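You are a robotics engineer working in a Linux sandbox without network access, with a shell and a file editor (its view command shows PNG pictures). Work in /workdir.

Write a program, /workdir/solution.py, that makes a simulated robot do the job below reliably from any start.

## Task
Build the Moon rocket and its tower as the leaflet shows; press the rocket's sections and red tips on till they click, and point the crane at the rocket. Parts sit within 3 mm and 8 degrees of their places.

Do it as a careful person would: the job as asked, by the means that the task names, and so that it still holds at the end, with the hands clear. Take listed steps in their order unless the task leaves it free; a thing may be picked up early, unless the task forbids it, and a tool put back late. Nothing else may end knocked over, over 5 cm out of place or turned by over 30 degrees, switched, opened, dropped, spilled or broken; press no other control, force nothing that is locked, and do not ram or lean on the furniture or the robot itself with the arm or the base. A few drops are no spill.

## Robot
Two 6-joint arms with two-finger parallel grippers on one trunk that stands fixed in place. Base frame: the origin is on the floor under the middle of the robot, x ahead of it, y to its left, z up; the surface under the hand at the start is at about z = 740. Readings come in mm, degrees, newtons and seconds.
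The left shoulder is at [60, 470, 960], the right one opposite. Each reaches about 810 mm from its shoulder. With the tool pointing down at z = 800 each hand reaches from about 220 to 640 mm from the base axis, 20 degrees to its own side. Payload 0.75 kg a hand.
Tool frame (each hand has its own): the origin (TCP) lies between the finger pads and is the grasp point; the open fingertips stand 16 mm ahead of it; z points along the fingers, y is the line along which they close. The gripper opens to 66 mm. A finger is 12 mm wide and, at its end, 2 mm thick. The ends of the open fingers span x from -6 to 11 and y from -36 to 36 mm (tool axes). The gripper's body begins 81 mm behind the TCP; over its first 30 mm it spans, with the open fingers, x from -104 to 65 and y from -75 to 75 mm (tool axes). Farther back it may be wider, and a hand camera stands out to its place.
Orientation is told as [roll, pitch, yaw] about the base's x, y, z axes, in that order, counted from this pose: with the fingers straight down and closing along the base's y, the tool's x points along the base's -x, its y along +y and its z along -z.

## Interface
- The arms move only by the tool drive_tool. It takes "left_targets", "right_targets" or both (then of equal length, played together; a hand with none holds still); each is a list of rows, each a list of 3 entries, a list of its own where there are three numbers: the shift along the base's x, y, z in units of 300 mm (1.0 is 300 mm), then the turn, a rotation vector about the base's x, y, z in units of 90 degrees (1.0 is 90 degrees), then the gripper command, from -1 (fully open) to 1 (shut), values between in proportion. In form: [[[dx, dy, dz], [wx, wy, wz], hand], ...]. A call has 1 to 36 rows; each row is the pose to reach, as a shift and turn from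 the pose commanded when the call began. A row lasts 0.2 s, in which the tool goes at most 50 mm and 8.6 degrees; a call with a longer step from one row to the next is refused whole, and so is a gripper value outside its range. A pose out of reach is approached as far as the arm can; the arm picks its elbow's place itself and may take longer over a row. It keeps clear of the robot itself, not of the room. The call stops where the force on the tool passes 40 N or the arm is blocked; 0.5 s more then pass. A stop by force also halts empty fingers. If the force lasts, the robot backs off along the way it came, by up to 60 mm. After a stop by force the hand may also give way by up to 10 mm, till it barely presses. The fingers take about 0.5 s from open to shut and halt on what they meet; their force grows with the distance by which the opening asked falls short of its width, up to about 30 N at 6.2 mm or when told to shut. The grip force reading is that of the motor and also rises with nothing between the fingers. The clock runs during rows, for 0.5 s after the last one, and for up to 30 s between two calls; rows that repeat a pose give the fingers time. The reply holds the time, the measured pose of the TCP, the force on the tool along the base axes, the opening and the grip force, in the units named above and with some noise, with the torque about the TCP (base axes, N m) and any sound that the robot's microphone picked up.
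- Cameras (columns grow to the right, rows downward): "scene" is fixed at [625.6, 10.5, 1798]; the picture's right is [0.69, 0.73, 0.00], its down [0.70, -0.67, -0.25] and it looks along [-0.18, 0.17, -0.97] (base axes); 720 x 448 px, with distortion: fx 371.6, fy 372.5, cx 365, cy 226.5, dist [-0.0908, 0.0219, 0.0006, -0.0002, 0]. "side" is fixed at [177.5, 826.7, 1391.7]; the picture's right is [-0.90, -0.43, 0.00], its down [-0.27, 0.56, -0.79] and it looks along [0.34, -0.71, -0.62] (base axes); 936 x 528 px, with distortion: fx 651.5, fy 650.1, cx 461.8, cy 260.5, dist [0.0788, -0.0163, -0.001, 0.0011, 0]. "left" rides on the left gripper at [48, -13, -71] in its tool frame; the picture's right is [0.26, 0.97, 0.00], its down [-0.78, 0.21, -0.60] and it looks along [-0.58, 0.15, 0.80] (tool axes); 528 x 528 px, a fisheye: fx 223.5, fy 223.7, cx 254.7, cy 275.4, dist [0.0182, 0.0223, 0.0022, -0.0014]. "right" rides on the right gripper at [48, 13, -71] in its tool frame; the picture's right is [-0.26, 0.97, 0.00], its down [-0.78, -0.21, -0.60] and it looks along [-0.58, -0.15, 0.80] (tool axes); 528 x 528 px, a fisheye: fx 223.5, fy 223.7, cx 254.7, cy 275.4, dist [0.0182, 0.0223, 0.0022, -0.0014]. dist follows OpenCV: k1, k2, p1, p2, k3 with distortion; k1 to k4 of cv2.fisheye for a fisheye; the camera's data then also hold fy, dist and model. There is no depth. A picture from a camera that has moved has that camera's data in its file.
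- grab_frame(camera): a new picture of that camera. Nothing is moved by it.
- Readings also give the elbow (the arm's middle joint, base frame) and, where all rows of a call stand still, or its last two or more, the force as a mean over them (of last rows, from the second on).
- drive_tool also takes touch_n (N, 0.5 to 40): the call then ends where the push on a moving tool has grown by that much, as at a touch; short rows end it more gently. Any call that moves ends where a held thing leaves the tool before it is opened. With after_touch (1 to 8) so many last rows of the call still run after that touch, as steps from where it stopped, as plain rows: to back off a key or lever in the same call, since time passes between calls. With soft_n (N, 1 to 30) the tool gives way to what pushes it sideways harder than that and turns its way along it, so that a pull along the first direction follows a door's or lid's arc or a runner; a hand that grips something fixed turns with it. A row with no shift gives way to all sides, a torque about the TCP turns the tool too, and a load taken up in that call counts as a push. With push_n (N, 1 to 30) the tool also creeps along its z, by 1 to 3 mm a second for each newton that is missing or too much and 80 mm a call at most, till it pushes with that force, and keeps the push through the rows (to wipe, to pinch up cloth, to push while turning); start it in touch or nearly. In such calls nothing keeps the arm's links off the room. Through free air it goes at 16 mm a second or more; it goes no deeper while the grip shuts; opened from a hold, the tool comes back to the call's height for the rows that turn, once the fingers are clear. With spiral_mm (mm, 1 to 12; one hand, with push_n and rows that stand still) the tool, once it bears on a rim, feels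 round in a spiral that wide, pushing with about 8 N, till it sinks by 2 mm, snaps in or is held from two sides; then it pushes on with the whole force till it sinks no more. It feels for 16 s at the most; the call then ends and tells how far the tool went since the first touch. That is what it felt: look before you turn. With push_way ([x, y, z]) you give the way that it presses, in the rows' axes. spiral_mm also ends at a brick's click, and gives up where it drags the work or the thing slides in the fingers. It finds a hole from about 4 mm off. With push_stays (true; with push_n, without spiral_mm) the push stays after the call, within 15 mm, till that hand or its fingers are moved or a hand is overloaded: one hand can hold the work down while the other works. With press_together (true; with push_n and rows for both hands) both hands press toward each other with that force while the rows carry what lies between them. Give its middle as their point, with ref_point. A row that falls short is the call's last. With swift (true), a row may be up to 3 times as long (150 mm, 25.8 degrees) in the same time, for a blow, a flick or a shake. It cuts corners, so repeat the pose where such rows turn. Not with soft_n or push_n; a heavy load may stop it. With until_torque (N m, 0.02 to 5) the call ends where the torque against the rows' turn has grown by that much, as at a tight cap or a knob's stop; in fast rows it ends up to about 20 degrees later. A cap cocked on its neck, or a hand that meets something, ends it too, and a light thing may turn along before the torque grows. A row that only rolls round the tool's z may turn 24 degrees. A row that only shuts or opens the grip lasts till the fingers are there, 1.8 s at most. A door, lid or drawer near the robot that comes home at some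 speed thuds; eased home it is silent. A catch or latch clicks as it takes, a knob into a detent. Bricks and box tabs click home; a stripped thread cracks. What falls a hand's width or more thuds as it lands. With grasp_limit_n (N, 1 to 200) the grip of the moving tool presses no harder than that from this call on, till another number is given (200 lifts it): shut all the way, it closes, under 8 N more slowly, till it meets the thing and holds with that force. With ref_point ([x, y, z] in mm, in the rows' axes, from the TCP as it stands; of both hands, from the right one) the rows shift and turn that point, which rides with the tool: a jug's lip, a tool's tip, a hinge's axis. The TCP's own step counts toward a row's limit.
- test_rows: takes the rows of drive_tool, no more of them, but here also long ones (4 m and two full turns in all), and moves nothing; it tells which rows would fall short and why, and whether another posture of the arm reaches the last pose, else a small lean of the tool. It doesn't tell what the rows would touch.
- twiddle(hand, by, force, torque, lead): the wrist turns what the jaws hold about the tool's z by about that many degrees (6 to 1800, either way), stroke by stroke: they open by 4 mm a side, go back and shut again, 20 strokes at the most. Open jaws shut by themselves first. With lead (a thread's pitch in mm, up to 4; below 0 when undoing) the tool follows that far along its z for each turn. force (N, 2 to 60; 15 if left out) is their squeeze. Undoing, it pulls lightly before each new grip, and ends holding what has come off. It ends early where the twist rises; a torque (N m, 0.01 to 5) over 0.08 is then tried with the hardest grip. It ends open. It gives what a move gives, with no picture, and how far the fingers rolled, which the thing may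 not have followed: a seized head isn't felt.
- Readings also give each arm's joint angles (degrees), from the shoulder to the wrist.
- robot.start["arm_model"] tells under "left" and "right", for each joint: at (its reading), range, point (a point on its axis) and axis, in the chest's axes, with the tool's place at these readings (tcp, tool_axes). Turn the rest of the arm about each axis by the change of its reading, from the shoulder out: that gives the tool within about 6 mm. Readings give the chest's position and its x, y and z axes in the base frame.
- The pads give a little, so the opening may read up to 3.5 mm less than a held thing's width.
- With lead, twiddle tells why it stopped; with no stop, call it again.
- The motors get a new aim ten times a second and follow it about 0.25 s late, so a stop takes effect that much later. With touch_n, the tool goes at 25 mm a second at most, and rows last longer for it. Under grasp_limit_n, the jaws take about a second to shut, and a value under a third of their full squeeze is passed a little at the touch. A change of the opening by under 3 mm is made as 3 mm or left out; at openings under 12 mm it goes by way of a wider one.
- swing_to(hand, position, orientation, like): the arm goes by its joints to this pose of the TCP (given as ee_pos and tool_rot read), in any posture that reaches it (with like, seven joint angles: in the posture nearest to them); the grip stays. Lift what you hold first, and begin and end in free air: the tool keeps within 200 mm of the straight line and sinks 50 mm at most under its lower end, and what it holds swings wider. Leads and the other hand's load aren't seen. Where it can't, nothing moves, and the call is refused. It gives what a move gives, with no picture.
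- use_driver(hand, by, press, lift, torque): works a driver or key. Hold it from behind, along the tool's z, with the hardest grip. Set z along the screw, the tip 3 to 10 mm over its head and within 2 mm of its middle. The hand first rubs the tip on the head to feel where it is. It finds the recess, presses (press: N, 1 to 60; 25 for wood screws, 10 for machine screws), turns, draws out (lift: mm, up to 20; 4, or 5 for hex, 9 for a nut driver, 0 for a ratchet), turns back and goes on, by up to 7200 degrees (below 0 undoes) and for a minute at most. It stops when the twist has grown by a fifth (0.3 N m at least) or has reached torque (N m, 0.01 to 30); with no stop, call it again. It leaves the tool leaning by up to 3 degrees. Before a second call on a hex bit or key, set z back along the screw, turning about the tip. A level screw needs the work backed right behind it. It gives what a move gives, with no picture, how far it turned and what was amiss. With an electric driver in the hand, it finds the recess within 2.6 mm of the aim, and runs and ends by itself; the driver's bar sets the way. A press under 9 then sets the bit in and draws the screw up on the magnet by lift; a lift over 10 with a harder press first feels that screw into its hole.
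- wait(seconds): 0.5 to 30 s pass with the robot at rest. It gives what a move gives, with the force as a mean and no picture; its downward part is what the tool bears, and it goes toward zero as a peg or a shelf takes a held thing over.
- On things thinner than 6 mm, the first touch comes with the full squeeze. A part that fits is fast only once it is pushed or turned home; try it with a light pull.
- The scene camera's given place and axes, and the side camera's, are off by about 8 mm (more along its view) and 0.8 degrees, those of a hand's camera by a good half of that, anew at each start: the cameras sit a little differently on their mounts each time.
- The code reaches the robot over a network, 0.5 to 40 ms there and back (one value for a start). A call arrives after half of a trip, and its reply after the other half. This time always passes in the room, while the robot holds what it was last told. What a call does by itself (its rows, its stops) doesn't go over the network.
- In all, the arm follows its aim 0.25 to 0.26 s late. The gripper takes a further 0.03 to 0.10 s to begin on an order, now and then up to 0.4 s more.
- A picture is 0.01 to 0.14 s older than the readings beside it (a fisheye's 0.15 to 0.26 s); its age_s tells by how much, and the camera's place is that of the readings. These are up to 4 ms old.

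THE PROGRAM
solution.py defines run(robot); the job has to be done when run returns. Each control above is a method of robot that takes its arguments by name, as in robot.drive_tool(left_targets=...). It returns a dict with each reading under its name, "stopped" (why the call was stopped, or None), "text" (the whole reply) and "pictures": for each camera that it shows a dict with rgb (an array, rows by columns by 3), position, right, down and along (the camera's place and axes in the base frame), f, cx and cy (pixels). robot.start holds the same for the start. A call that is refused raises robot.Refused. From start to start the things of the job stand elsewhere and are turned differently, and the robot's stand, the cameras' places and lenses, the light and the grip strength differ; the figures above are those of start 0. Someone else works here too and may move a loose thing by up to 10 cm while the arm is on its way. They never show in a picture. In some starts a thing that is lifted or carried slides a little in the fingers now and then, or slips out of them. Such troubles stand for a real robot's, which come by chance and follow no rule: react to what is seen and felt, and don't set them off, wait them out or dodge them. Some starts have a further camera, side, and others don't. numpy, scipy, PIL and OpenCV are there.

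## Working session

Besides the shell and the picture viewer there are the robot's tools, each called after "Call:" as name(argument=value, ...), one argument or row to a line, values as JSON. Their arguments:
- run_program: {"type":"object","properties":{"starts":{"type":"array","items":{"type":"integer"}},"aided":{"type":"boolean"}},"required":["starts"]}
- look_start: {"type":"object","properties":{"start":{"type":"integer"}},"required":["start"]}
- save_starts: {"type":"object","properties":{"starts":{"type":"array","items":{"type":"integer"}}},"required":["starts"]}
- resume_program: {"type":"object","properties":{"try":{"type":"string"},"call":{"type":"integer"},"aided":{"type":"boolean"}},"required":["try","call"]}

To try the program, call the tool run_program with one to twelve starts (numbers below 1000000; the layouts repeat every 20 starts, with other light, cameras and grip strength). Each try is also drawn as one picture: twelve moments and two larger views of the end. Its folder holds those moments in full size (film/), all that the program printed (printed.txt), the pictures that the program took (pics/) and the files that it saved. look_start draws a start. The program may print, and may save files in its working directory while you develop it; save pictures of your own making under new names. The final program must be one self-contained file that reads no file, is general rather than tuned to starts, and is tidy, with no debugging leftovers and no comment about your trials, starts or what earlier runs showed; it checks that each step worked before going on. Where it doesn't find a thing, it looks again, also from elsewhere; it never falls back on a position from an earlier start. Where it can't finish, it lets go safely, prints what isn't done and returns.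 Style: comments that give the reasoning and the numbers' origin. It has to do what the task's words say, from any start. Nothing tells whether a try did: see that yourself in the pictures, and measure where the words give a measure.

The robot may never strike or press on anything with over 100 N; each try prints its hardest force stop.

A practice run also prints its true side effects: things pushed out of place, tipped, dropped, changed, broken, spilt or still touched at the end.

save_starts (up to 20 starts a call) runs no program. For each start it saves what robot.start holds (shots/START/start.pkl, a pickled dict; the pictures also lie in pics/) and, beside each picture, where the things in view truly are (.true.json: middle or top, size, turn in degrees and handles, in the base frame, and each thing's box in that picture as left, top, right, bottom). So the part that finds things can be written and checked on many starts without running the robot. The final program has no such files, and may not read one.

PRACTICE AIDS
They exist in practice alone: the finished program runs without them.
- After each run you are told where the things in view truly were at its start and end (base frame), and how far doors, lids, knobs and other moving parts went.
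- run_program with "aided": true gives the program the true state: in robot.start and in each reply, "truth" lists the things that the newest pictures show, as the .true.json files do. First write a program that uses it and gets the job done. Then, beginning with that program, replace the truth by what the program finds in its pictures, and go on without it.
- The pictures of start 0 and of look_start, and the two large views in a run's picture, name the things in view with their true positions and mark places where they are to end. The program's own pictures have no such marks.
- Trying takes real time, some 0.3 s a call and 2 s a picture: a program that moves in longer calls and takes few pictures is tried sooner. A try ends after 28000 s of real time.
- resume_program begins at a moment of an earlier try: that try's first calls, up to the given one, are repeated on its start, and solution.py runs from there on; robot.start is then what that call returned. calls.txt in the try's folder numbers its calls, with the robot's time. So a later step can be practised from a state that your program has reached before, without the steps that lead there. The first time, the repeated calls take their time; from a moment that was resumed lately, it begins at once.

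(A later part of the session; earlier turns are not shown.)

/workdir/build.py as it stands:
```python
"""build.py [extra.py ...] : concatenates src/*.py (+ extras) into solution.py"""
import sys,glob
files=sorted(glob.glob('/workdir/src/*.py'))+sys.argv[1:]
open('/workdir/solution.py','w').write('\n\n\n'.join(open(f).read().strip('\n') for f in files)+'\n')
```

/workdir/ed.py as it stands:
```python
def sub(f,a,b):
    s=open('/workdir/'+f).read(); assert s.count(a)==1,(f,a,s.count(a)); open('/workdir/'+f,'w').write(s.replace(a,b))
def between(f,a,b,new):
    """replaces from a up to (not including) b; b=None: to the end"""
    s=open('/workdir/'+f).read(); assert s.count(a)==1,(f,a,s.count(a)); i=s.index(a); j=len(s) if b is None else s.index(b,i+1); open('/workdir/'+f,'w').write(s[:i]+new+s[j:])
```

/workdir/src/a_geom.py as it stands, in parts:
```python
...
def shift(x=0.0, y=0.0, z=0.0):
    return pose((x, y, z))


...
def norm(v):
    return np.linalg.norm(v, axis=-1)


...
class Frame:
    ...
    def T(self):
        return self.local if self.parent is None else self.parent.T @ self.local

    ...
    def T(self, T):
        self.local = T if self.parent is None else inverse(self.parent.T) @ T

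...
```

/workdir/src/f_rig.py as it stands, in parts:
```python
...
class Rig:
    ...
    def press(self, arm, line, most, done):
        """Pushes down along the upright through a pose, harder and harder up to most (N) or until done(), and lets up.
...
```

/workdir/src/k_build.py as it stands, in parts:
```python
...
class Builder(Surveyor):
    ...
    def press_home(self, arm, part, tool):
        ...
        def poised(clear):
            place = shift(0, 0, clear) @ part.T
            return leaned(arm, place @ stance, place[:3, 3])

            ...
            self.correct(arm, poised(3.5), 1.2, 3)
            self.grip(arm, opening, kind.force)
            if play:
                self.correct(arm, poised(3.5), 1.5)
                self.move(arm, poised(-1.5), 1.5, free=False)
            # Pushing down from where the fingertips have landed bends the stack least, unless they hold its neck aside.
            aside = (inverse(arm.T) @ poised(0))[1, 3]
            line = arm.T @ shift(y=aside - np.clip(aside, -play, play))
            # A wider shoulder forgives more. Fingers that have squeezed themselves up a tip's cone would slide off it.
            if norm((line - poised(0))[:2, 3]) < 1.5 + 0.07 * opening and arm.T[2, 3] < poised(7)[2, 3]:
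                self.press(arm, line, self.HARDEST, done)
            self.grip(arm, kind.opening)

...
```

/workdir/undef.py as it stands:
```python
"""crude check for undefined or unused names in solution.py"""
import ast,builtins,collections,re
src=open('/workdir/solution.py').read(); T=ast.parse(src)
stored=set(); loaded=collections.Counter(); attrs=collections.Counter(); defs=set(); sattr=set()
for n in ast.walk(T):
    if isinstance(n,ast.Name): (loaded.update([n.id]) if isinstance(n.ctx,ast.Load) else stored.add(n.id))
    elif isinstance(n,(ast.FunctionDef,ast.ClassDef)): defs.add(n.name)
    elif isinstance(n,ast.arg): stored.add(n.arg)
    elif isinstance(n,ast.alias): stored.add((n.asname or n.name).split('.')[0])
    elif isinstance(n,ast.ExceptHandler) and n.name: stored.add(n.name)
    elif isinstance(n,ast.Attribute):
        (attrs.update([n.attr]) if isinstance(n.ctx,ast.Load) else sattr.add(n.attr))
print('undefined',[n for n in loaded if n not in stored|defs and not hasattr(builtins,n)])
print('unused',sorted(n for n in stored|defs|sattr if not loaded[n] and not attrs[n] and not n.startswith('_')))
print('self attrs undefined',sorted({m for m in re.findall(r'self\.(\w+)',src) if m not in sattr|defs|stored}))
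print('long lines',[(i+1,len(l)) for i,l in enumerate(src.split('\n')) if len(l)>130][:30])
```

```bash
cd /workdir && sed -n 1,140p src/g_plan.py
```

```text
# ------------------------------------------------------------------ planning

GRIP_POINT = shift(2, 0, 6)  # the middle of the pads' ends, in the tool's frame
FINGER_GAP = 8.0  # between each open finger and the part: thrice the usual error of an approach
STRETCH = 0.983  # of the arm's length; the elbow is then bent by 21 degrees
ROUND = 15  # a round part is tried at headings this far apart


class Kind:
    """How the parts of one shape are handled.

    period is the turn that leaves the shape the same, width its size between the fingers,
    grips the points (x, z) for the middle of the pads, headings the ways that the hand may face; force is the grip (N).
    neck is the height of a shoulder that the fingertips can push on, and their opening there.
    sure is the share of its edges that makes a find beyond doubt: five sixths of what such a part usually shows."""

    def __init__(self, name, sure, period, width, grips, headings=(0,), force=24, neck=None):
        self.name, self.shape, self.period, self.width = name, SHAPES[name], period, width
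        self.sure, self.force, self.neck = sure, force, neck
        self.opening = min(OPEN, width + 2 * FINGER_GAP)
        self.skin = self.shape.skin(6)
        self.spins = np.array([turn("z", angle) for angle in range(0, 360, period)])
        tilts = [sign * tilt for tilt in (12, 24, 34, 43, 49, 54, 62, 75, 90, 105) for sign in (1, -1)] + [0]
        # The first grip is the surest, and an upright hand sees the pad best and presses straightest.
        options = [(0.2 * rank, grip, heading) for rank, grip in enumerate(grips) for heading in headings]
        options = list(itertools.product(options, tilts))
        self.holds = np.array([upright(x, 0, z, heading) @ turn("y", -tilt) @ TOOL_DOWN @ inverse(GRIP_POINT)
                               for (_, (x, z), heading), tilt in options])
        self.costs = np.array([cost + 0.4 * (tilt / 45) ** 2 for (cost, _, _), tilt in options])


KINDS = {kind.name: kind for kind in (
    Kind("tail", 0.66, 90, 60.2, [(0, 23)], range(0, 90, ROUND)),
    Kind("fin", 0.72, 360, 3.8, [(4, 25), (10, 22), (16, 18)], (0, 180), force=200),
    Kind("first", 0.55, ROUND, 50.2, [(0, 60), (0, 70)], neck=(80.4, 27)),
    Kind("booster", 0.65, ROUND, 26, [(0, 80), (0, 91)]),
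    Kind("tip", 0.75, ROUND, 26, [(0, 13)], force=19, neck=(15, 13)),  # a thin shell, which 30 N can shatter
    Kind("ring", 0.72, ROUND, 50.2, [(0, 14)], neck=(16.2, 27)),
    Kind("second", 0.56, ROUND, 50.2, [(0, 34)], neck=(56.6, 21)),
    Kind("third", 0.66, ROUND, 35, [(0, 21)], neck=(39.6, 17)),
    Kind("capsule", 0.70, ROUND, 25, [(0, 15)], neck=(27.3, 10)),
    Kind("escape", 0.62, ROUND, 14.8, [(0, 14)], neck=(11.2, 9.5)),
    Kind("tower", 0.66, 90, 26.4, [(0, 80), (0, 92)]),
    Kind("crane", 0.72, 360, 26, [(0, 19), (-7, 20), (-13, 21), (-19, 21)], (0, 180)),
)}


class Outline:
    """An arm's hand and forearm as points, to measure how much room they have.

    Room is the distance from the nearest thing as a share of what is comfortable:
    5 mm for the fingers and what they carry, 15 mm for the rest, whose size is less well known."""

    LEAST = 0.4

    def __init__(self, arm):
        self.arm = arm
        y = -13 * arm.side
        self.body = Shape([box(*span, "hand") for span in (
            (-35, 25, -80, 80, -103, -72), (-30, 30, -20, 20, -135, -103),  # the fingers' rail, the motor
            (25, 63, y - 12, y + 12, -95, -75),  # the camera
            (-122, -77, -22, 22, -142, -92), (-77, -30, -22, 22, -142, -100),  # an unused camera, its bracket
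            (-45, 25, -40, 40, -220, -135))]).skin(9)  # the wrist
        blade, knuckle = FINGERS[1]
        self.finger = np.vstack([blade.skin(4), knuckle.skin(8)])
        self.forearm = Shape([box(0, arm.chain.fore, -30, 30, -30, 30, "hand")]).skin(20)

    def room(self, q, opening, bodies, load=np.zeros((0, 3)), between=None):
        """The room at the joint angles q. load are points that ride with the tool, between a body amid the fingers."""
        joints, axes, _ = self.arm.chain.frames(q + self.arm.error[:6])
        finger = self.finger + (0, opening / 2, 0)
        points = np.vstack([apply(self.arm.tool_at(q), np.vstack([finger, finger * (1, -1, 1), load, self.body])),
                            apply(pose(joints[2], np.c_[axes[3], axes[1], np.cross(axes[3], axes[1])]), self.forearm)])
        comfort = np.where(np.arange(len(points)) < 2 * len(finger) + len(load), 5.0, 15.0)
        room = ((points[:, 2] - TABLE_Z) / comfort).min()
        if between:
            room = min(room, between.distance(points[comfort > 5]).min() / 10)
        for body in bodies:
            local = apply(inverse(body.T), points)
            near = np.all((local > body.shape.low - 45) & (local < body.shape.high + 45), axis=1)
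            if near.any():
                room = min(room, (body.shape.distance(local[near]) / comfort[near]).min())
        return room


def strain(arm, tools):
    """How awkward tool poses are for an arm: 0 for an easy one, inf for one that it can't take."""
    q, stretch = arm.angles(tools), arm.chain.stretch(tools)
    # What lies just beyond a comfortable stretch is reached by leaning the hand; that lifts the upper arm too.
    q[..., 1] -= np.radians(300) * np.clip(stretch - STRETCH, 0, 0.012)
    spare = np.degrees(np.minimum(q - arm.chain.limits[:, 0], arm.chain.limits[:, 1] - q))
    roll, pitch, spin = np.moveaxis(np.degrees(q[..., 3:]), -1, 0)
    # A straight elbow or wrist is singular: small shifts of the tool then need large turns.
    cost = (np.maximum(stretch - 0.9, 0) / 0.065) ** 3 + (np.maximum(stretch - STRETCH, 0) / 0.005) ** 2 \
        + (np.maximum(32 - pitch, 0) / 12) ** 2 + 0.5 * (roll / 90) ** 2 + 0.3 * (spin / 150) ** 2
    possible = (stretch < 1.008) & (stretch > 0.4) & (pitch > 14) & np.all(spare > (5, 1.5, 2, 12, 5, 12), axis=-1)
    return np.where(possible, cost, np.inf)


def leaned(arm, tool, pivot, most=3.5):
    """The tool's pose, leaned about a point toward the shoulder if the arm would be too straight.

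    3.5 degrees is what the play of a peg or slot takes while it is only just entered."""
    wrist = arm.chain.wrist(tool)
    excess = norm(wrist) * (1 - STRETCH / arm.chain.stretch(tool))
    axis = np.cross(wrist, wrist + arm.chain.shoulder - pivot) * (1, 1, 0)
    angle = np.clip(excess * norm(wrist) / (norm(axis) + 1), 0, np.radians(most))
    return pose(pivot, rotation(unit(axis) * angle)) @ shift(*-pivot) @ tool


def on_tiptoe(tool, height):
    """The tool's pose, shifted for the lowest corners of its fingers to be on the z axis at some height."""
    end = apply(tool, FINGER_END)
    lowest = end[:, 2].min()
    return shift(*-end[end[:, 2] < lowest + 3, :2].mean(0), height - lowest) @ tool


class Station:
    """A pose that a part may be put at or taken from, coming straight down by rise (mm)."""

    def __init__(self, T, rise, step=None):
        self.T, self.rise, self.step = T, rise, step


class Leg:
    """The first carry of a series: an arm takes a part in this hold and puts it at a station, on its way to a goal.

    At each end, spin is the turn of the part's shape that is meant, and rise the height at which the hand is free."""

    def __init__(self, planner, series):
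        take, put = series[:2]
        _, arm, hold, _ = take
        self.arm, self.hold = planner.outlines[arm].arm, planner.kind.holds[hold]
        self.station, self.goal = planner.stations[put[0]], planner.stations[series[-1][0]]
        self.spin, self.end_spin = (planner.kind.spins[end[3]] for end in (take, put))
        self.rise, self.end_rise = (planner.rises[end[0], hold, end[3]] for end in (take, put))


class Planner:
    """Finds the cheapest series of carries that brings a part to one of its goals.
```

```bash
cd /workdir && python - <<'E'
from ed import *
sub('src/g_plan.py','force=19, neck=(15, 13))','force=19, neck=(14, 13))')
sub('src/k_build.py','''            # A wider shoulder forgives more. Fingers that have squeezed themselves up a tip's cone would slide off it.
            if norm((line - poised(0))[:2, 3]) < 1.5 + 0.07 * opening and arm.T[2, 3] < poised(7)[2, 3]:
                self.press(arm, line, self.HARDEST, done)
''','''            if arm.T[2, 3] > poised(7)[2, 3]:
                if not play:  # the fingers have squeezed themselves up a tip's cone, which is less steep further down
                    stance = shift(z=-2) @ stance
            elif norm((line - poised(0))[:2, 3]) < 1.5 + 0.07 * opening:  # a wider shoulder forgives more
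                self.press(arm, line, self.HARDEST, done)
''')
E
sed -n 140,320p src/g_plan.py
```

```text
    """Finds the cheapest series of carries that brings a part to one of its goals.

    A part that no one hand can both take and fit is set down on the way and taken anew.
    Postures are priced all at once; the slow test for room is made only for those on the cheapest series."""

    LEG_COST = 4.0  # a further carry is about as risky as the most awkward posture

    def __init__(self, outlines, part, goals, rests, bodies, chance=0.0):
        """chance adds so much at random to the costs, lest a series that has failed be tried over and over."""
        self.outlines, self.kind = outlines, KINDS[part.name]
        self.bodies = [body for body in bodies if body is not part]
        self.stations = [Station(part.T, 0)] + goals + rests
        self.goals = np.arange(len(goals)) + 1
        kind, places = self.kind, np.array([station.T for station in self.stations])
        self.tools = places[:, None, None] @ kind.spins @ kind.holds[:, None]  # station, hold, spin
        # The hand has to get high enough for the fingertips to clear the part, or for the part to clear its peg.
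        tops = np.array([apply(T, kind.skin)[:, 2].max() for T in places])
        self.rises = np.maximum(tops[:, None, None] + 22 - self.tools[..., 2, 3],
                                np.array([station.rise for station in self.stations])[:, None, None])
        raised = self.tools.copy()
        raised[..., 2, 3] += self.rises
        self.costs = np.stack([np.maximum(strain(outline.arm, self.tools), strain(outline.arm, raised))
                               for outline in outlines], 1) + kind.costs[:, None] / 2  # station, arm, hold, spin
        self.costs += chance * np.random.default_rng().random(self.costs.shape[:3])[..., None]
        for k, outline in enumerate(outlines):
            corners = outline.body[ConvexHull(outline.body).vertices]
            lowest = (self.tools[..., 2, :3] @ corners.T).min(-1) + self.tools[..., 2, 3]
            self.costs[:, k][lowest < TABLE_Z + 6] = np.inf
        self.tested = np.zeros(self.costs.shape, bool)
        self.least = self.costs.min(-1)

    def test(self, index):
        station, arm, hold, spin = index
        outline, tool = self.outlines[arm], self.tools[station, hold, spin]
        part, room = Body(self.kind.name, self.kind.shape, self.stations[station].T), 1.0
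        # The test begins 3 mm up, since the fingertips are meant to come close to what a low part stands on.
        for height in np.linspace(3, self.rises[station, hold, spin], 3):
            q = outline.arm.angles(leaned(outline.arm, shift(0, 0, height) @ tool, part.T[:3, 3] + (0, 0, height)))
            room = min(room, outline.room(q, self.kind.opening, self.bodies, between=part))
            if room < outline.LEAST:
                break
        self.costs[index] += 8 * (1 - room) ** 2 if room >= outline.LEAST else np.inf
        self.tested[index] = True
        self.least[index[:3]] = self.costs[index[:3]].min()

    def cheapest(self):
        """The cost and the takes and puts (station, arm, hold, spin) of the cheapest series of up to three carries."""
        least = self.least.reshape(len(self.stations), -1)
        reached, trail, best = np.r_[0, np.full(len(least) - 1, np.inf)], [], (np.inf, [])
        for _ in range(3):
            taken = reached[:, None] + least
            put = taken.min(0) + least + self.LEG_COST
            trail.insert(0, (taken.argmin(0), put.argmin(1)))
            reached = put.min(1)
            station = self.goals[reached[self.goals].argmin()]
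            if reached[station] < best[0]:
                best = reached[station], []
                for came_from, carried_by in trail:
                    way = np.unravel_index(carried_by[station], self.least.shape[1:])
                    ends = came_from[carried_by[station]], station
                    best[1][:0] = [(end, *way, self.costs[(end, *way)].argmin()) for end in ends]
                    station = ends[0]
            reached[self.goals] = np.inf
        return best

    def plan(self):
        """What the cheapest series with room enough costs beyond one easy carry, and its first carry (or None)."""
        for _ in range(3000):
            cost, series = self.cheapest()
            untested = [index for index in series if not self.tested[index]]
            if not series:
                break
            if not untested:
                return cost - self.LEG_COST, Leg(self, series)
            for index in untested:
                self.test(index)
        return np.inf, None


def floor_under(landmarks, spots):
    """The height of the flat surface under spots (x, y), and how far each is from the nearest edge of one."""
    height, margin = np.full(len(spots), TABLE_Z), np.full(len(spots), np.inf)
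    for body in landmarks:
        floor = body.shape.solids[0].corners.max(0)
        beyond = (abs((spots - body.T[:2, 3]) @ body.T[:2, :2]) - floor[:2]).max(1)
        height[beyond < 0] += floor[2]
        margin = np.minimum(margin, abs(beyond))
    return height, margin


def lattice(low, high, spacing):
    return np.stack(np.meshgrid(*(np.arange(a, b, spacing) for a, b in zip(low, high))), -1).reshape(-1, 2)


def resting_places(landmarks, things, kind, lying=None):
    """Free, flat spots between and on the landmarks, where a part can be stood, or be laid as it lies at a pose."""
    attitudes = [turn("z", yaw) for yaw in range(0, kind.period, 30)]
    foot, wide = norm(kind.skin[kind.skin[:, 2] < 1, :2]).max(), kind.shape.radius_xy
    if lying is not None:
        centred = pose(axes=lying[:3, :3]) @ shift(*-kind.shape.middle)
        attitudes += [upright(0, 0, -apply(centred, kind.skin)[:, 2].min(), yaw) @ centred for yaw in range(0, 360, 45)]
        foot = wide = max(wide, kind.shape.radius)
    outline = ConvexHull(np.vstack([apply(body.T, body.shape.solids[0].corners)[:, :2] for body in landmarks]))
    grid = lattice(outline.min_bound, outline.max_bound, 12)
    grid = grid[(grid @ outline.equations[:, :2].T + outline.equations[:, 2]).max(1) < -foot]
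    height, margin = floor_under(landmarks, grid)
    spots, flat = np.c_[grid, height], margin > foot + 10
    for body in things:
        solids = [solid for solid in body.shape.solids if solid.corners[:, 2].max() > PAD_TOP + 1] \
            if body in landmarks else body.shape.solids
        for solid, height in itertools.product(solids, (3, 10)):
            flat &= solid.distance(apply(inverse(body.T), spots + (0, 0, height))) > wide + 14
    chosen = []
    for spot in spots[flat]:
        if all(norm(spot - other) > 30 for other in chosen):
            chosen.append(spot)
    return [Station(shift(*spot) @ attitude, 15) for spot in chosen for attitude in attitudes]


def next_carry(outlines, landmarks, bodies, loose, goals, bumps=(), chance=0.0):
    """The cost of the best way to any of these goals, its first carry (None if there is no way) and its part.

    Nothing is set down on the way where one of the bumps is."""
    kind, plans = KINDS[goals[0].step.name], []
    for part in (part for part in loose if part.name == kind.name):
        free = [goal for goal in goals if all(other is part or norm((other.T - goal.T)[:3, 3]) > 25 for other in loose)]
        others = [body for body in (*bodies, *bumps) if body is not part]
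        rests = resting_places(landmarks, others, kind, part.T if lies(part) else None)
        plans.append((*(Planner(outlines, part, free, rests, bodies, chance).plan() if free else (np.inf, None)), part))
    # A part that lies has the fewest ways to a place, so it gets first choice.
    return min(plans, key=lambda plan: (plan[1] is None, not lies(plan[2]), plan[0]))


def route(outline, goal, bodies):
    """Joint angles that take the hand and its load up, across and down to a pose, or None.

    The way is as low as there is room for; where going over things won't do, it leads round them."""
    arm = outline.arm
    load = apply(arm.held.local, KINDS[arm.held.name].skin) if arm.held else np.zeros((0, 3))
    bodies = [body for body in bodies if not body.rides(arm)]

    def room(path):
        return min(outline.room(q, max(arm.width, arm.opening), bodies, load) for q in path)

    def column(T, top, lean):
        """Poses from T up to a height. Where the arm would get too straight, the hand is leaned and then drawn in."""
        longest = max(STRETCH * (arm.chain.upper + arm.chain.fore), norm(arm.chain.wrist(T)))
        yield T
        for rise in np.linspace(0, top - T[2, 3], 2 + int((top - T[2, 3]) / 40))[1:]:
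            high = leaned(arm, shift(0, 0, rise) @ T, T[:3, 3] + (0, 0, rise), min(lean, rise / 5))
            wrist = arm.chain.wrist(high)
            inward = max(norm(wrist[:2]) - np.sqrt(max(longest ** 2 - wrist[2] ** 2, 1)), 0)
            yield shift(*-inward * unit(wrist[:2])) @ high

    def through(poses):
        return [q for start, end in zip(poses, poses[1:]) for q in arm.line(start, end, 20)]

    way, options = unit(goal[:2, 3] - arm.T[:2, 3]), [(0.3, None)]
    asides, extras = (0, 130, -130, 240, -240), (0, 20, 45, 75, 110, 150, 200, 260, 320)
    for lean, aside, extra in itertools.product((0, 12), asides, extras):
        rising, landing = (list(column(T, max(arm.T[2, 3], goal[2, 3]) + extra, lean)) for T in (arm.T, goal))
        up, down = through(rising), through(landing[::-1])
        corners = [up[-1], arm.feasible(arm.angles(landing[-1]))]
        if lean and min(q[4] for q in corners) < np.radians(14):  # the wrist would be all but straight
            continue
        if aside:
            middle = shift(-aside * way[1], aside * way[0]) @ arm.tool_at(np.mean(corners, 0))
            if strain(arm, middle) > 6:
                continue
            corners.insert(1, arm.angles(middle))
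        # The arm trails its command, so it would cut the corners if their rows weren't repeated.
        across = [q for start, end in zip(corners, corners[1:]) for q in [start] + arm.sweep(start, end)]
        fine = across + [(a + b) / 2 for a, b in zip(across, across[1:])]
        # Fast travel wants more than twice the room of slow work; the ways up and down begin where it is tight.
        margin = min(room(fine) / 2.4, room(up[1:] + down[:-1] + across[:1]) / 0.8)
        options.append((margin, up + across + across[-1:] + down))
        if margin >= 1 or (aside and max(option[0] for option in options) > 0.6):
            break
    return max(options, key=lambda option: option[0])[1]
```

```bash
cd /workdir && cat src/j_survey.py
```

```text
# ------------------------------------------------------------------ getting about, and keeping track

class Mishap(Exception):
    """A step didn't work out; it may be tried again."""


class Surveyor(Rig):
    """Knows where everything is: the landmarks, the loose parts and what must not be touched.

    Whatever a picture fails to show at its place goes into lost, to be searched for."""

    # Large parts are looked for first, so that their pixels aren't taken for small ones.
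    KIT = ["first", "second", "tail", "tower", "tower", "booster", "booster", "ring", "third", "crane", "tip", "tip",
           "fin", "fin", "fin", "fin", "capsule", "escape"]
    # The share of its edges that a thing must show. True things mostly show 60 % or more, wrong places under 40 %.
    SURE, FOUND, MISSED = 0.6, 0.5, 0.35
    PLENTY = 100  # points on the pad's edges; fewer may all be on one straight edge, and fit anywhere along it
    # Heights, headings and tilts of the hand for seeing a spot from several sides.
    VIEWS = (210, 0, 10), (185, -40, 10), (185, 40, 10), (165, 0, -10)

    def __init__(self, robot):
        super().__init__(robot)
        self.outlines = {arm: Outline(arm) for arm in self.arms}
        self.obstacles = [Body("stand", stand_shape(), np.eye(4))]
        self.pad, self.trays, self.loose, self.lost, self.parked = None, [], [], [], set()
        self.bumps = []  # bodies that mark where the floor isn't flat
        self.finders = {name: Finder(name, kind.shape, range(0, kind.period, ROUND), kind.period)
                        for name, kind in KINDS.items()}
        for name, shape, headings in (("leaflet", leaflet_shape(), range(-45, 46, ROUND)),  # it faces its reader
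                                      ("green tray", tray_shape("green"), range(0, 180, ROUND)),
                                      ("blue tray", tray_shape("blue"), range(0, 180, ROUND)),
                                      ("pad", pad_shape(), range(0, 360, ROUND))):
            self.finders[name] = Finder(name, shape, headings)

    def built(self):
        return [body for body in self.things if body not in self.landmarks + self.loose]

    # -------------------------------------------------------------- moving

    def travel(self, arm, goal):
        path = route(self.outlines[arm], goal, self.things + self.obstacles)
        if path is None:
            raise Mishap("there is no room on the way")
        self.parked.discard(arm)
        self.follow(arm, path, rest=2)
        if self.cut_short:
            raise Mishap("the arm was stopped on its way")
        # No friction is as large as 2.5 degrees, so the robot must then have changed its command by itself.
        if not arm.sure or abs(arm.q - path[-1]).max() > np.radians(2.5):
            self.take_command(arm)
            self.move(arm, goal, 8, rest=2)

    def park(self, arm):
        """Takes a hand to the side of the table, out of the other's way and the scene camera's."""
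        if arm not in self.parked:
            self.travel(arm, shift(280, arm.side * 520, 1040) @ TOOL_DOWN)
            self.parked.add(arm)

    def work_with(self, arm):
        for other in self.arms:
            if other is not arm:
                self.park(other)

    def correct(self, arm, goal, tolerance, tries=2):
        """Friction leaves a move off by about a millimetre each way, by chance, so another may do better."""
        for _ in range(tries):
            miss = goal[:3, 3] - arm.T[:3, 3]
            if norm(miss[:2]) < tolerance and abs(miss[2]) < 1.8:
                break
            self.move(arm, goal, 4)

    def view(self, arm, point, height, heading, tilt):
        """Brings a hand's camera to where it has a point of the table in view, ahead of the fingers, if it can."""
        way = point[:2] - arm.chain.shoulder[:2]
        for higher, back, ahead in sorted(itertools.product((0, 50, 110, 180), (0, 50, 100), (0, 20)), key=sum):
            x, y = arm.chain.shoulder[:2] + unit(way) * np.clip(norm(way) - 70 - back, 250, 510 + 3 * ahead - back)
            place = upright(x, y, TABLE_Z + height + higher, bearing(way) + heading)
            goal = place @ turn("y", -tilt - ahead) @ TOOL_DOWN
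            load = apply(arm.held.local, KINDS[arm.held.name].skin) if arm.held else np.zeros((0, 3))
            others = [body for body in self.things + self.obstacles if body is not arm.held]
            if strain(arm, goal) < 3 and self.outlines[arm].room(arm.angles(goal), OPEN, others, load) > 2.4:
                self.work_with(arm)
                arm.opening = arm.opening if arm.held else OPEN
                self.travel(arm, goal)
                return True
        return False

    def nearest_arm(self, point):
        return min(self.arms, key=lambda arm: (arm.held is None, norm(point[:2] - arm.chain.shoulder[:2])))

    # -------------------------------------------------------------- looking

    def shown(self, fit, body):
        """The share of a body's edges that fit, and their number.

        Glare can wipe out a flat thing's edges, so what is built on it may vouch for it."""
        share, count = fit.seen(body)
        return max(share, fit.seen(body, *(part for part in self.built() if part.rides(body)))[0]), count

    def missed(self, fit, body):
        """Whether a picture that shows enough of a body's place doesn't show the body; a lost one must show well."""
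        share, count = self.shown(fit, body)
        return (count < self.PLENTY or share < self.SURE) if body in self.lost else (count > 40 and share < self.MISSED)

    def look(self, picture, free=None, reach=(9, 3), guesses=300, without=()):
        """Fits the arm, the landmarks and the free things to a picture of a hand.

        A tray that doesn't fit is just left out, since each part on it is looked for by itself."""
        free, covariance = free or {}, self.covariance.copy()
        fixed = [body for body in self.things if body not in [*self.loose, *free] and not any(map(body.rides, without))]
        fit = self.fit(picture, fixed + list(free), free, reach, guesses)
        share, count = self.shown(fit, self.pad)
        if self.pad in fixed and share < self.SURE and count >= self.PLENTY:  # a wider search catches it after a nudge
            fit.undo()
            self.loosen(self.pad, 8)
            fit = self.fit(picture, fixed + list(free), free, (max(reach[0], 30), 9, 3), max(guesses, 2000))
            if self.shown(fit, self.pad)[0] < max(share + 0.15, self.SURE) or fit.seen(self.pad)[1] < self.PLENTY:
                fit.undo()
                self.covariance = covariance.copy()
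                fit = self.fit(picture, fixed + list(free), free, reach, guesses)
        moved = [body for body in self.landmarks if body in fixed and self.missed(fit, body)]
        gone = self.pad in moved and (count >= self.PLENTY or self.pad in self.lost)
        self.lost = [body for body in self.lost if body not in fixed] + ([self.pad] if gone else [])
        if not moved:
            self.accept(fit)
            return fit
        fit.undo()
        self.covariance = covariance
        return self.look(picture, free, reach, guesses, [*without, *moved])

    def check_on_others(self, picture, but):
        """Refines the loose parts that a picture shows from near by, and notes those that have gone."""
        for part in self.loose:
            if part not in [but, *self.lost] and norm(part.T[:3, 3] - picture.T[:3, 3]) < 260:
                fit = Fit([picture], self.things, [part], {part: resting_spread(part, 1.5)}, reach=(8, 3), guesses=100)
                if self.missed(fit, part):
                    self.lost.append(part)
                if fit.seen(part)[0] < 0.7 or fit.seen(part)[1] < 40:
                    fit.undo()

    def scout(self, arm, point, views=VIEWS, reach=(12, 4), guesses=500, without=()):
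        """Pictures of a spot from several sides. Each stays put beside the nearest landmark as that is refined."""
        pictures = []
        for view in views:
            if self.view(arm, point, *view):
                pictures.append(self.shoot(arm))
                self.look(pictures[-1], None, reach, guesses, without)
                pictures[-1].freeze(min(self.landmarks, key=lambda body: norm(body.T[:2, 3] - point[:2])))
        return pictures

    # -------------------------------------------------------------- finding

    def spots(self, spacing, middle=None, radius=np.inf):
        """Where a thing may rest (x, y, floor): anywhere within reach, or near some point."""
        grid = lattice(*WORK_AREA, spacing)
        grid = grid if middle is None else grid[norm(grid - middle[:2]) < radius]
        return np.c_[grid, floor_under(self.landmarks, grid)[0]]

    def settle_on_floor(self, part):
        """Makes a loose part ride on the tray or pad that it rests on, and lifts it if a fit has sunk it into that."""
        middle = apply(part.T, part.shape.middle)[None, :2]
        part.attach(next((body for body in self.landmarks if floor_under([body], middle)[0] > TABLE_Z), None))
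        sunk = floor_under(self.landmarks, middle)[0][0] - apply(part.T, KINDS[part.name].skin)[:, 2].min()
        part.T = shift(z=max(sunk, 0) * lies(part)) @ part.T

    def far_views(self):
        """Pictures of the table, best first: from the fixed cameras with the arms parked, then with the arms elsewhere
        since they may hide things, and at last from a raised hand."""
        cameras = [camera for camera in ("scene", "side") if camera in self.robot.start["pictures"]]
        postures = [(arm, np.array([450, arm.side * y])) for y in (250, 0, -200) for arm in self.arms]
        for arm, point in [(None, None)] * 2 + postures:
            if arm is None or self.view(arm, point, 300, 0, 10):
                yield from (Picture(self.robot.grab_frame(camera=camera)["pictures"][camera]) for camera in cameras)
        yield from (self.shoot(arm) for arm, point in postures if self.view(arm, point, 300, 0, 10))

    def find_landmarks(self):
        """Finds the leaflet, the trays and the pad. A fair find counts only once a few pictures have shown no better."""
        found, stand, sources = {}, self.obstacles[:1], {}
        shares = dict.fromkeys(("leaflet", "green tray", "blue tray", "pad"), 0.0)
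        spots = np.insert(lattice((200, -650), (900, 650), 14), 2, TABLE_Z, axis=1)
        for number, picture in enumerate(self.far_views()):
            picture.freeze()
            enough = 0.75 if number < 3 else self.SURE
            known = stand + [found[name] for name in found if shares[name] > enough]
            view = Evidence(picture, [], known)
            for name in (name for name in shares if shares[name] <= enough):
                where = spots[spots[:, 0] > 480] if name == "leaflet" else spots  # it stands behind the rest
                body, share = self.finders[name].find([view], where, known)
                if share > max(shares[name], self.SURE):
                    found[name], shares[name], sources[name] = body, share, picture
                    known.append(body)
                    view.explain([body])
            if min(shares.values()) > enough:
                break
        else:
            raise Mishap("the leaflet, the trays and the pad weren't all found")
        self.obstacles[1:] = [found["leaflet"]]
        self.pad, self.trays = found["pad"], [found["green tray"], found["blue tray"]]
        self.begin_with([*self.trays, self.pad])
        self.loose, self.lost = [], []
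        for name in ("green tray", "blue tray"):  # another camera is off in another way
            self.loosen(found[name], 0 if sources[name] is sources["pad"] else 12)

    def align(self, pictures):
        """Makes the trays and some pictures agree, since parts are told by how they differ from their ground."""
        play = spread(1.5, 1.5, 1.5, 0.3, 0.3, 0.3)
        for picture in pictures:
            picture.freeze()
        for tray in self.trays:
            near = [picture for picture in pictures if norm(picture.T[:2, 3] - tray.T[:2, 3]) < 230]
            free = {tray: spread(10, 10, yaw=3), **dict.fromkeys(near, play)}
            fit = Fit(near, self.things, [tray], free, reach=(30, 9, 3), guesses=2000)
            if self.missed(fit, tray):
                fit.undo()
                self.relocate(tray, near)
            self.loosen(tray, 2)
        for picture in pictures:
            Fit([picture], self.things, self.landmarks, {picture: play}, reach=(8, 3), guesses=100)

    def adopt(self, part):
        self.things.append(part)
        self.loose.append(part)

    def find_parts(self, names, pictures, spots, faint):
        """Looks for loose parts at spots in pictures of the hands; returns the names of those not found for sure.

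        Doubtful finds are added to faint, each with the share of its edges that it shows."""
        others = self.obstacles + [body for body in self.things if body not in self.landmarks]
        views, missing = [Evidence(picture, self.landmarks, others) for picture in pictures], list(names)
        # A find that is faint or lies may be a piece of another part, so it has to wait till those are accounted for.
        for choosy, name in itertools.product((True, False), names):
            part, share = self.finders[name].find(views, spots, self.things) if views and name in missing else (None, 0)
            if share < self.FOUND or choosy and (share < KINDS[name].sure or lies(part)):
                continue
            self.settle_on_floor(part)
            if share < KINDS[name].sure:
                faint.append((share, part))
                continue
            missing.remove(name)
            self.adopt(part)
            for view in views:
                view.explain([part])
                # Each part that is found also pins the pictures down better for the smaller ones to come.
                play = spread(0.7, 0.7, 0.7, 0.15, 0.15, 0.15)
                Fit([view.picture], self.things, self.things, {view.picture: play}, reach=(3,))
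        return missing

    def search(self, names, near, faint=()):
        """Looks for parts round a point, then round the landmarks, then all over the table.

        A doubtful find is first looked at from near by; it counts only if no better one shows anywhere."""
        faint, done = list(faint), []
        wider = [body.T[:2, 3] for body in self.landmarks] + list(lattice((320, -480), (700, 500), 240))
        points = [near[:2]] + sorted(wider, key=lambda point: norm(point - near[:2]))
        while names and points:
            leads = [part.T[:2, 3] for _, part in sorted(faint, key=lambda find: -find[0])[:3] if part.name in names]
            leads = [lead for lead in leads if all(norm(lead - point) > 50 for point in done)]
            done.append(leads[0] if leads else points.pop(0))
            pictures = self.scout(self.nearest_arm(done[-1]), done[-1])
            self.align(pictures)
            names = self.find_parts(names, pictures, self.spots(4, done[-1], 180), faint)
        for _, part in sorted(faint, key=lambda find: -find[0]):
            if part.name in names and all(norm((part.T - other.T)[:2, 3]) > 20 for other in self.loose):
                names.remove(part.name)
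                self.adopt(part)
        if names:
            raise Mishap(f"the {names[0]} is nowhere to be seen")

    def calibrate(self, arm):
        """Learns an arm's errors roughly. Till then its readings and the landmarks may together be 45 px off.

        So wide a search can go astray, so it counts only if the pad then fits well; the trays just lead the way."""
        for view in (240, 0, 10), (210, 35, 25), (210, -35, 20), (290, 0, 0), (180, 0, 30):
            if self.view(arm, self.pad.T[:3, 3], *view):
                fit = self.fit(self.shoot(arm), self.landmarks, None, (48, 20, 9, 4), 4000)
                share, count = fit.seen(self.pad)
                if share > self.SURE and count >= self.PLENTY:
                    self.accept(fit)
                    for tray in self.trays:
                        self.loosen(tray, 5)
                    return
                fit.undo()
        raise Mishap(f"the {arm.hand} hand can't make out the pad")

    def survey(self):
        """Finds all loose parts anew. While nothing is built, the landmarks and the arms' errors are found anew too."""
        built, pictures = self.built(), []
        if not built:
            for arm in self.arms:
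                self.park(arm)
            self.find_landmarks()
        # The arm that sees the pad from nearer goes first, which leaves less in doubt for the other.
        for arm in sorted(self.arms, key=lambda arm: arm is not self.nearest_arm(self.pad.T[:3, 3])):
            if not built:
                self.calibrate(arm)
            # A far tray's plain edges are easily taken for others, so trays count only from near by.
            sides = (210, 35, 25), (210, -35, 20)
            pictures += self.scout(arm, self.pad.T[:3, 3], sides, (24, 9, 3), 2000, self.trays)
            for tray, other in itertools.permutations(self.trays):
                if self.nearest_arm(tray.T[:3, 3]) is arm:
                    pictures += self.scout(arm, tray.T[:3, 3], self.VIEWS, (24, 9, 3), 2000, [other])
        self.things, self.loose, self.lost = self.landmarks + built, [], [self.pad] if self.pad in self.lost else []
        self.recover()
        self.align(pictures)
        spots, missing = self.spots(4), collections.Counter(self.KIT) - collections.Counter(part.name for part in built)
        spots, faint = spots[spots[:, 2] == TABLE_Z + TRAY_FLOOR], []
        self.search(self.find_parts(list(missing.elements()), pictures, spots, faint), self.trays[0].T[:3, 3], faint)
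        if not built:  # the fins come in holders, whose low ribs stay on the tray
            self.bumps = [Body("holder", part.shape, part.T, part.parent) for part in self.loose if part.name == "fin"]

    def relocate(self, landmark, pictures):
        """Finds a tray or the pad that was moved, if it can; what stands on it goes along."""
        grounds = [body for body in self.landmarks if body is not landmark]
        others = [body for body in self.things + self.obstacles if not body.rides(landmark)]
        views = [Evidence(picture, grounds, others, [landmark]) for picture in pictures]
        spots = self.spots(8, landmark.T[:3, 3], 140) * (1, 1, 0) + (0, 0, TABLE_Z)
        body, share = self.finders[landmark.name].find(views, spots, others) if views else (None, 0)
        if share > self.FOUND:
            # A tray looks the same either way round, and a shove doesn't turn it so far.
            landmark.T = upright(*body.T[:3, 3], yaw_of(landmark.T) + wrap(yaw_of(body.T) - yaw_of(landmark.T), 180))
            self.loosen(landmark, 3)
        return share > self.FOUND

    def recover(self):
        """Searches for whatever is lost. A part can be searched for only with empty hands."""
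        if self.pad in self.lost:
            self.lost.remove(self.pad)  # it may show again from elsewhere
            middle = self.pad.T[:3, 3]
            pictures = self.scout(self.nearest_arm(middle), middle, ((260, 0, 10), (230, -40, 10), (230, 40, 10)))
            if self.pad in self.lost:
                if not self.relocate(self.pad, pictures):
                    raise Mishap("the pad isn't to be found")
                self.lost.remove(self.pad)
        parts = sorted(self.lost, key=lambda part: self.KIT.index(part.name))
        if parts and not any(arm.held for arm in self.arms):
            for part in parts:
                for listed in (self.lost, self.loose, self.things):
                    listed.remove(part)
            self.search([part.name for part in parts], parts[0].T[:3, 3])
```

```bash
cd /workdir && cat src/h_find.py; sed -n 1,45p src/a_geom.py
```

```text
# ------------------------------------------------------------------ finding things

HUE_PLANE = np.array([(1, -1, 0) / np.sqrt(2), (1, 1, -2) / np.sqrt(6)]).T  # the two directions across grey


class Evidence:
    """For every other pixel of a picture: how much better each paint explains it than the known things do."""

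    def __init__(self, picture, grounds, others, former=()):
        """grounds are what things stand on, and former such grounds as have been moved a little."""
        self.picture, self.eye = picture, picture.T[:3, 3]
        colour = cv2.resize(picture.rgb, None, fx=0.5, fy=0.5, interpolation=cv2.INTER_AREA)
        self.size = colour.shape[:2]
        pixels = lattice((0.5, 0.5), picture.rgb.shape[1::-1], 2)
        self.rays = picture.rays(pixels)
        self.depth, index, _, self.paint = cast(grounds, self.eye, self.rays)
        self.paint[index < 0] = PAINT["wood"]
        # The hand is modelled only roughly, so a wide border round it is left out.
        hand = (cast(picture.fingers, self.eye, self.rays)[1] >= 0).reshape(self.size).astype(np.uint8)
        self.valid = picture.shows(pixels) & (cv2.dilate(hand, np.ones((9, 9))).ravel() == 0)
        colour, spots = colour.reshape(-1, 3), (self.eye + self.depth[:, None] * self.rays)[:, :2]
        near = self.valid & np.all((spots > WORK_AREA[0]) & (spots < WORK_AREA[1]), axis=1)
        near &= cast(former, self.eye, self.rays)[1] < 0
        logs, level = np.log(colour + 6), colour.mean(1)
        misses = logs - PAINT_LOG[self.paint]
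        # A colour that is clipped has lost its hue, and a table that is mostly near to that is bleached all over.
        telling, table = near & (colour.max(1) < 248), near & (index < 0)
        if (table & (colour.max(1) > 235)).sum() > table.sum() / 2 and (telling & ~table).sum() > 500:
            telling &= ~table
        # Floor and leaflet may outweigh the table, but their hues are twice as far from it as any camera's tint.
        tint = self.commonest(misses[telling], from_grey=True)
        self.likelihood = np.array([self.judge(logs - tint, level, paint) for paint in range(len(PAINTS))], np.float32)
        # A ground also explains whatever has its own commonest colour, however much glare has changed that.
        for paint in np.flatnonzero(np.bincount(self.paint[near]) > 500):
            own = self.judge(logs - self.commonest(misses[near & (self.paint == paint)]), level, paint)
            self.likelihood[paint] = np.maximum(self.likelihood[paint], own)
        self.explain(others)

    @staticmethod
    def commonest(misses, from_grey=False):
        """The peak among differences of colour that is nearest to their median, or to a grey as bright as that."""
        tint = np.median(misses, 0) if len(misses) else np.zeros(3)
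        tint = np.full(3, tint.mean()) if from_grey else tint
        for _ in range(8):
            weight = np.exp(-(norm((misses - tint) @ HUE_PLANE) / 0.065) ** 2 - ((misses - tint).mean(1) / 0.5) ** 2)
            tint = tint + weight @ (misses - tint) / (weight.sum() + 1)
        return tint

    def judge(self, logs, level, paint):
        """A paint's log likelihood. Its hue may be bleached, or tinted by the ground; shade may darken it."""
        slack, miss = PAINT_SLACK[paint], logs - PAINT_LOG[paint]
        own = 0.2 * np.sqrt(slack) * PAINT_LOG[paint] @ HUE_PLANE
        tint = 0.12 * slack * (PAINT_LOG @ HUE_PLANE)[self.paint]
        x, y = (miss @ HUE_PLANE - tint * (slack > 1.3)).T
        noise, brighter = (0.04 + 2 / (level + 6)) ** 2, miss.mean(1)
        a, b, c = (own[i] * own[j] + tint[:, i] * tint[:, j] + noise * (i == j) for i, j in ((0, 0), (0, 1), (1, 1)))
        return -0.5 * ((c * x * x - 2 * b * x * y + a * y * y) / (a * c - b * b) + np.log(a * c - b * b)
                       + (brighter / np.where(brighter > 0, 0.25 * slack, 0.6)) ** 2)

    def explain(self, bodies):
        """Takes more things as known."""
        depth, index, _, paint = cast(bodies, self.eye, self.rays)
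        front = (index >= 0) & (depth < self.depth)
        self.depth[front], self.paint[front] = depth[front], paint[front]
        known = self.likelihood[self.paint, np.arange(len(self.paint))]
        # What neither paint explains says nothing for either of them, hence the floor.
        self.gain = np.clip(np.maximum(self.likelihood, -1) - np.maximum(known, -1), -3, 3) / 3
        self.valid &= self.paint != PAINT["unknown"]

    def weigh(self, points, paints, normals=None):
        """The gains at points, and the pixels that a square millimetre there covers (none where it is hidden)."""
        sight = self.eye - points
        distance = norm(sight)
        cell = np.clip(self.picture.project(points) / 2, 0, np.array(self.size[::-1]) - 1).astype(int)
        at = cell[..., 1] * self.size[1] + cell[..., 0]
        facing = 1 if normals is None else np.maximum((sight * normals).sum(-1), 0) / distance
        visible = (distance < self.depth[at] + 12) & self.valid[at]
        return self.gain[paints, at], facing * (self.picture.focal / distance) ** 2 * visible


class Finder:
    """Looks for things of one shape: first by their colours at every pose, then by their edges at the best few."""

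    def __init__(self, name, shape, headings, period=None):
        self.name, self.shape, self.random = name, shape, np.random.default_rng(0)
        # Lines drawn at random meet a surface evenly, so their entry points are a fair sample of it.
        body, hits = Body(name, shape, shift(z=TABLE_Z + 40 * shape.radius) @ shift(*-shape.middle)), []
        for way in unit(self.random.normal(size=(80, 3))):
            eye = apply(body.T, shape.middle) + 20 * shape.radius * way
            across = unit(np.cross(way, self.random.normal(size=(30, 3)))) * np.sqrt(self.random.random((30, 1)))
            rays = unit(across / 20 - way)
            depth, index, normal, paint = cast([body], eye, rays)
            hits += list(np.c_[apply(inverse(body.T), eye + depth[:, None] * rays), normal, paint][index >= 0])
        hits = self.random.permutation(hits)[:400]
        self.points, self.normals, self.paints = hits[:, :3], hits[:, 3:6], hits[:, 6].astype(int)
        grid = self.random.uniform(shape.low, shape.high, (4000, 3))
        self.centre = grid[shape.distance(grid) < 0].mean(0)
        self.headings, self.rests = headings, self.toppled(period) if period else []

    def toppled(self, period):
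        """The other ways to rest on a floor: those where tipping by 10 degrees either way would lift the centre.

        What falls over doesn't end up balanced with its centre much higher than it could be."""
        corners = np.vstack([solid.corners for solid in self.shape.solids]) - self.centre
        angles, rests = np.arange(0, 360, 2), []
        for axis in "yx" if period == 360 else "y":
            heights = np.array([-apply(turn(axis, angle), corners)[:, 2].min() for angle in angles])
            lowest = np.min([np.roll(heights, k) for k in range(-5, 6)], axis=0)
            for angle, height in zip(angles[heights == lowest], heights[heights == lowest]):
                if 0 < angle < (360 if period == 360 else 181) and (axis, angle) != ("x", 180):
                    rests.append((height, shift(z=height) @ turn(axis, angle) @ shift(*-self.centre)))
        return [rest for height, rest in rests if height < 1.6 * min(height for height, _ in rests)]

    def weigh(self, views, poses, count=None):
        """Gains and weights: view x pose x surface point."""
        axes = np.swapaxes(poses[:, :3, :3], 1, 2)
        points, normals = self.points[:count] @ axes + poses[:, None, :3, 3], self.normals[:count] @ axes
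        return np.swapaxes([view.weigh(points, self.paints[:count], normals) for view in views], 0, 1)

    def scores(self, views, poses, count=None):
        return np.concatenate([self.weigh(views, poses[first:first + 2000], count).prod(0).sum(0).mean(1)
                               for first in range(0, len(poses), 2000)])

    def candidates(self, views, spots, rests, headings):
        """Scores and poses for a centre over any of the spots (x, y, floor): a few turns at each of the best places."""
        poses, paints = [], np.flatnonzero(np.bincount(self.paints) > len(self.paints) / 8)
        for rest in rests:
            weighed = [view.weigh(spots + (0, 0, apply(rest, self.centre)[2]), paints[:, None]) for view in views]
            promise = sum(gain.max(0) * weight for gain, weight in weighed)
            turned = np.array([turn("z", angle) @ rest for angle in headings])
            poses += [shift(*spot) @ turned for spot in spots[np.argsort(-promise)[:800 // len(rests)]]]
        poses = np.concatenate(poses)
        poses, found = poses[np.argsort(-self.scores(views, poses, 50))], []
        for _ in range(4):
            centres = poses[:, :2, :3] @ self.centre + poses[:, :2, 3]
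            here = norm(centres - centres[:1]) < 0.8 * self.shape.radius
            rivals, poses = poses[here][:400], poses[~here]
            rivals = rivals[np.argsort(-self.scores(views, rivals))] if len(rivals) else rivals
            for _ in range(4):
                if len(rivals):
                    found.append(self.polish(views, rivals[0]))
                    cos = ((rivals[:, :3, :3] * rivals[0, :3, :3]).sum((1, 2)) - 1) / 2
                    rivals = rivals[cos < np.cos(np.radians(20))]
        return found

    def polish(self, views, T):
        for size in 0.1 * self.shape.radius * np.array([1, 0.5, 0.25]):
            middle = shift(*apply(T, self.centre))
            steps = self.random.normal(size=(40, 3)) * (size, size, 40 * size / self.shape.radius)
            steps[0] = 0
            poses = np.array([middle @ upright(x, y, 0, yaw) @ inverse(middle) @ T for x, y, yaw in steps])
            scores = self.scores(views, poses)
            T = poses[scores.argmax()]
        return scores.max(), T

    def verify(self, views, T, others):
        """Fits a candidate to the four clearest views of it; returns it, and the share of its edges borne out."""
        body, clearness = Body(self.name, self.shape, T), self.weigh(views, T[None])[1].sum((1, 2))
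        pictures = [views[k].picture for k in np.argsort(clearness)[-4:]]
        free = {body: resting_spread(body, 0.05 * self.shape.radius + 1.5)}
        # Colours place a thing to about a tenth of its size, which for the leaflet is many pixels.
        reach, guesses = ((26, 9, 3), 1500) if self.shape.radius > 200 else ((9, 4, 3), 300)
        share, count = Fit(pictures, others + [body], [body], free, reach=reach, guesses=guesses).seen(body)
        return body, share * count / (count + 10)

    def find(self, views, spots, others):
        """The likeliest thing (or None), and the share of its edges borne out."""
        best, top = (0.0, None, 0.0), None
        # Most things stand, so that is tried first and gets the benefit of the doubt.
        standing, lying = ([shift(*-self.centre[:2])], self.headings, 0.08), (self.rests, range(0, 360, ROUND), 0)
        for rests, headings, bonus in standing, lying:
            found = self.candidates(views, spots, rests, headings) if rests and best[2] < 0.8 else []
            for score, T in sorted((each for each in found if each[0] > 0), key=lambda each: -each[0]):
                # The merit counts the colours' evidence and the edges'; a true thing shows 90 % of its edges at most.
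                merit = bonus + 0.5 * np.log(score / (top or score))
                if merit + 0.9 > best[0]:
                    body, share = self.verify(views, T, others)
                    core = apply(body.T, (self.points[:40] + self.centre) / 2)
                    if all((other.distance(core) < 0.5).mean() < 0.4 for other in others):  # not inside another thing
                        best, top = max(best, (merit + share, body, share), key=lambda result: result[0]), top or score
        return best[1:]


def resting_spread(part, doubt):
    """How a part that rests on something flat may be off: in place and heading, and a little in lean if it lies."""
    middle = part.T @ shift(*part.shape.middle)
    lean, heading = 1.5 * doubt if lies(part) else 0, doubt * min(80 / part.shape.radius, 2.5)
    free = spread_about(shift(*middle[:3, 3]), part.T, doubt, doubt, 0.1 * lean, lean, lean, heading)
    if part.name == "fin" and not lean:  # its holder lets it lean by some 10 degrees either way
        free = np.c_[free, spread_about(part.T, part.T, 0, 0, 0, 2 * doubt)]
    return free
"""Builds the Moon rocket and its tower from the parts in the two trays.

The arms' readings are some mm and degrees off, so every picture of a hand's camera is fitted to models of the
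kit, which places the parts and calibrates the arm at once. Each of the leaflet's steps is planned for whichever
hand can do it, is checked by sight, touch and sound, and is tried again from a fresh look if it didn't work.
"""

import collections
import contextlib
import functools
import itertools
import re

import cv2
import numpy as np
from scipy.ndimage import gaussian_filter1d
from scipy.spatial import ConvexHull
from scipy.spatial.transform import Rotation


# ------------------------------------------------------------------ poses
# A pose is a 4 x 4 matrix; lengths are in mm, angles in degrees unless noted.

def pose(place=(0, 0, 0), axes=None):
    T = np.eye(4)
    T[:3, 3] = place
    if axes is not None:
        T[:3, :3] = axes
    return T


def shift(x=0.0, y=0.0, z=0.0):
    return pose((x, y, z))


def rotation(vector):
    """The matrix of a rotation vector in radians."""
    return cv2.Rodrigues(np.asarray(vector, float))[0]


def rotation_vector(matrix):
    return Rotation.from_matrix(matrix).as_rotvec()


def turn(axis, angle):
```

```bash
cd /workdir && python build.py && python undef.py && python build.py ex/dbg.py
```

```text
undefined []
unused []
self attrs undefined []
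long lines []
```

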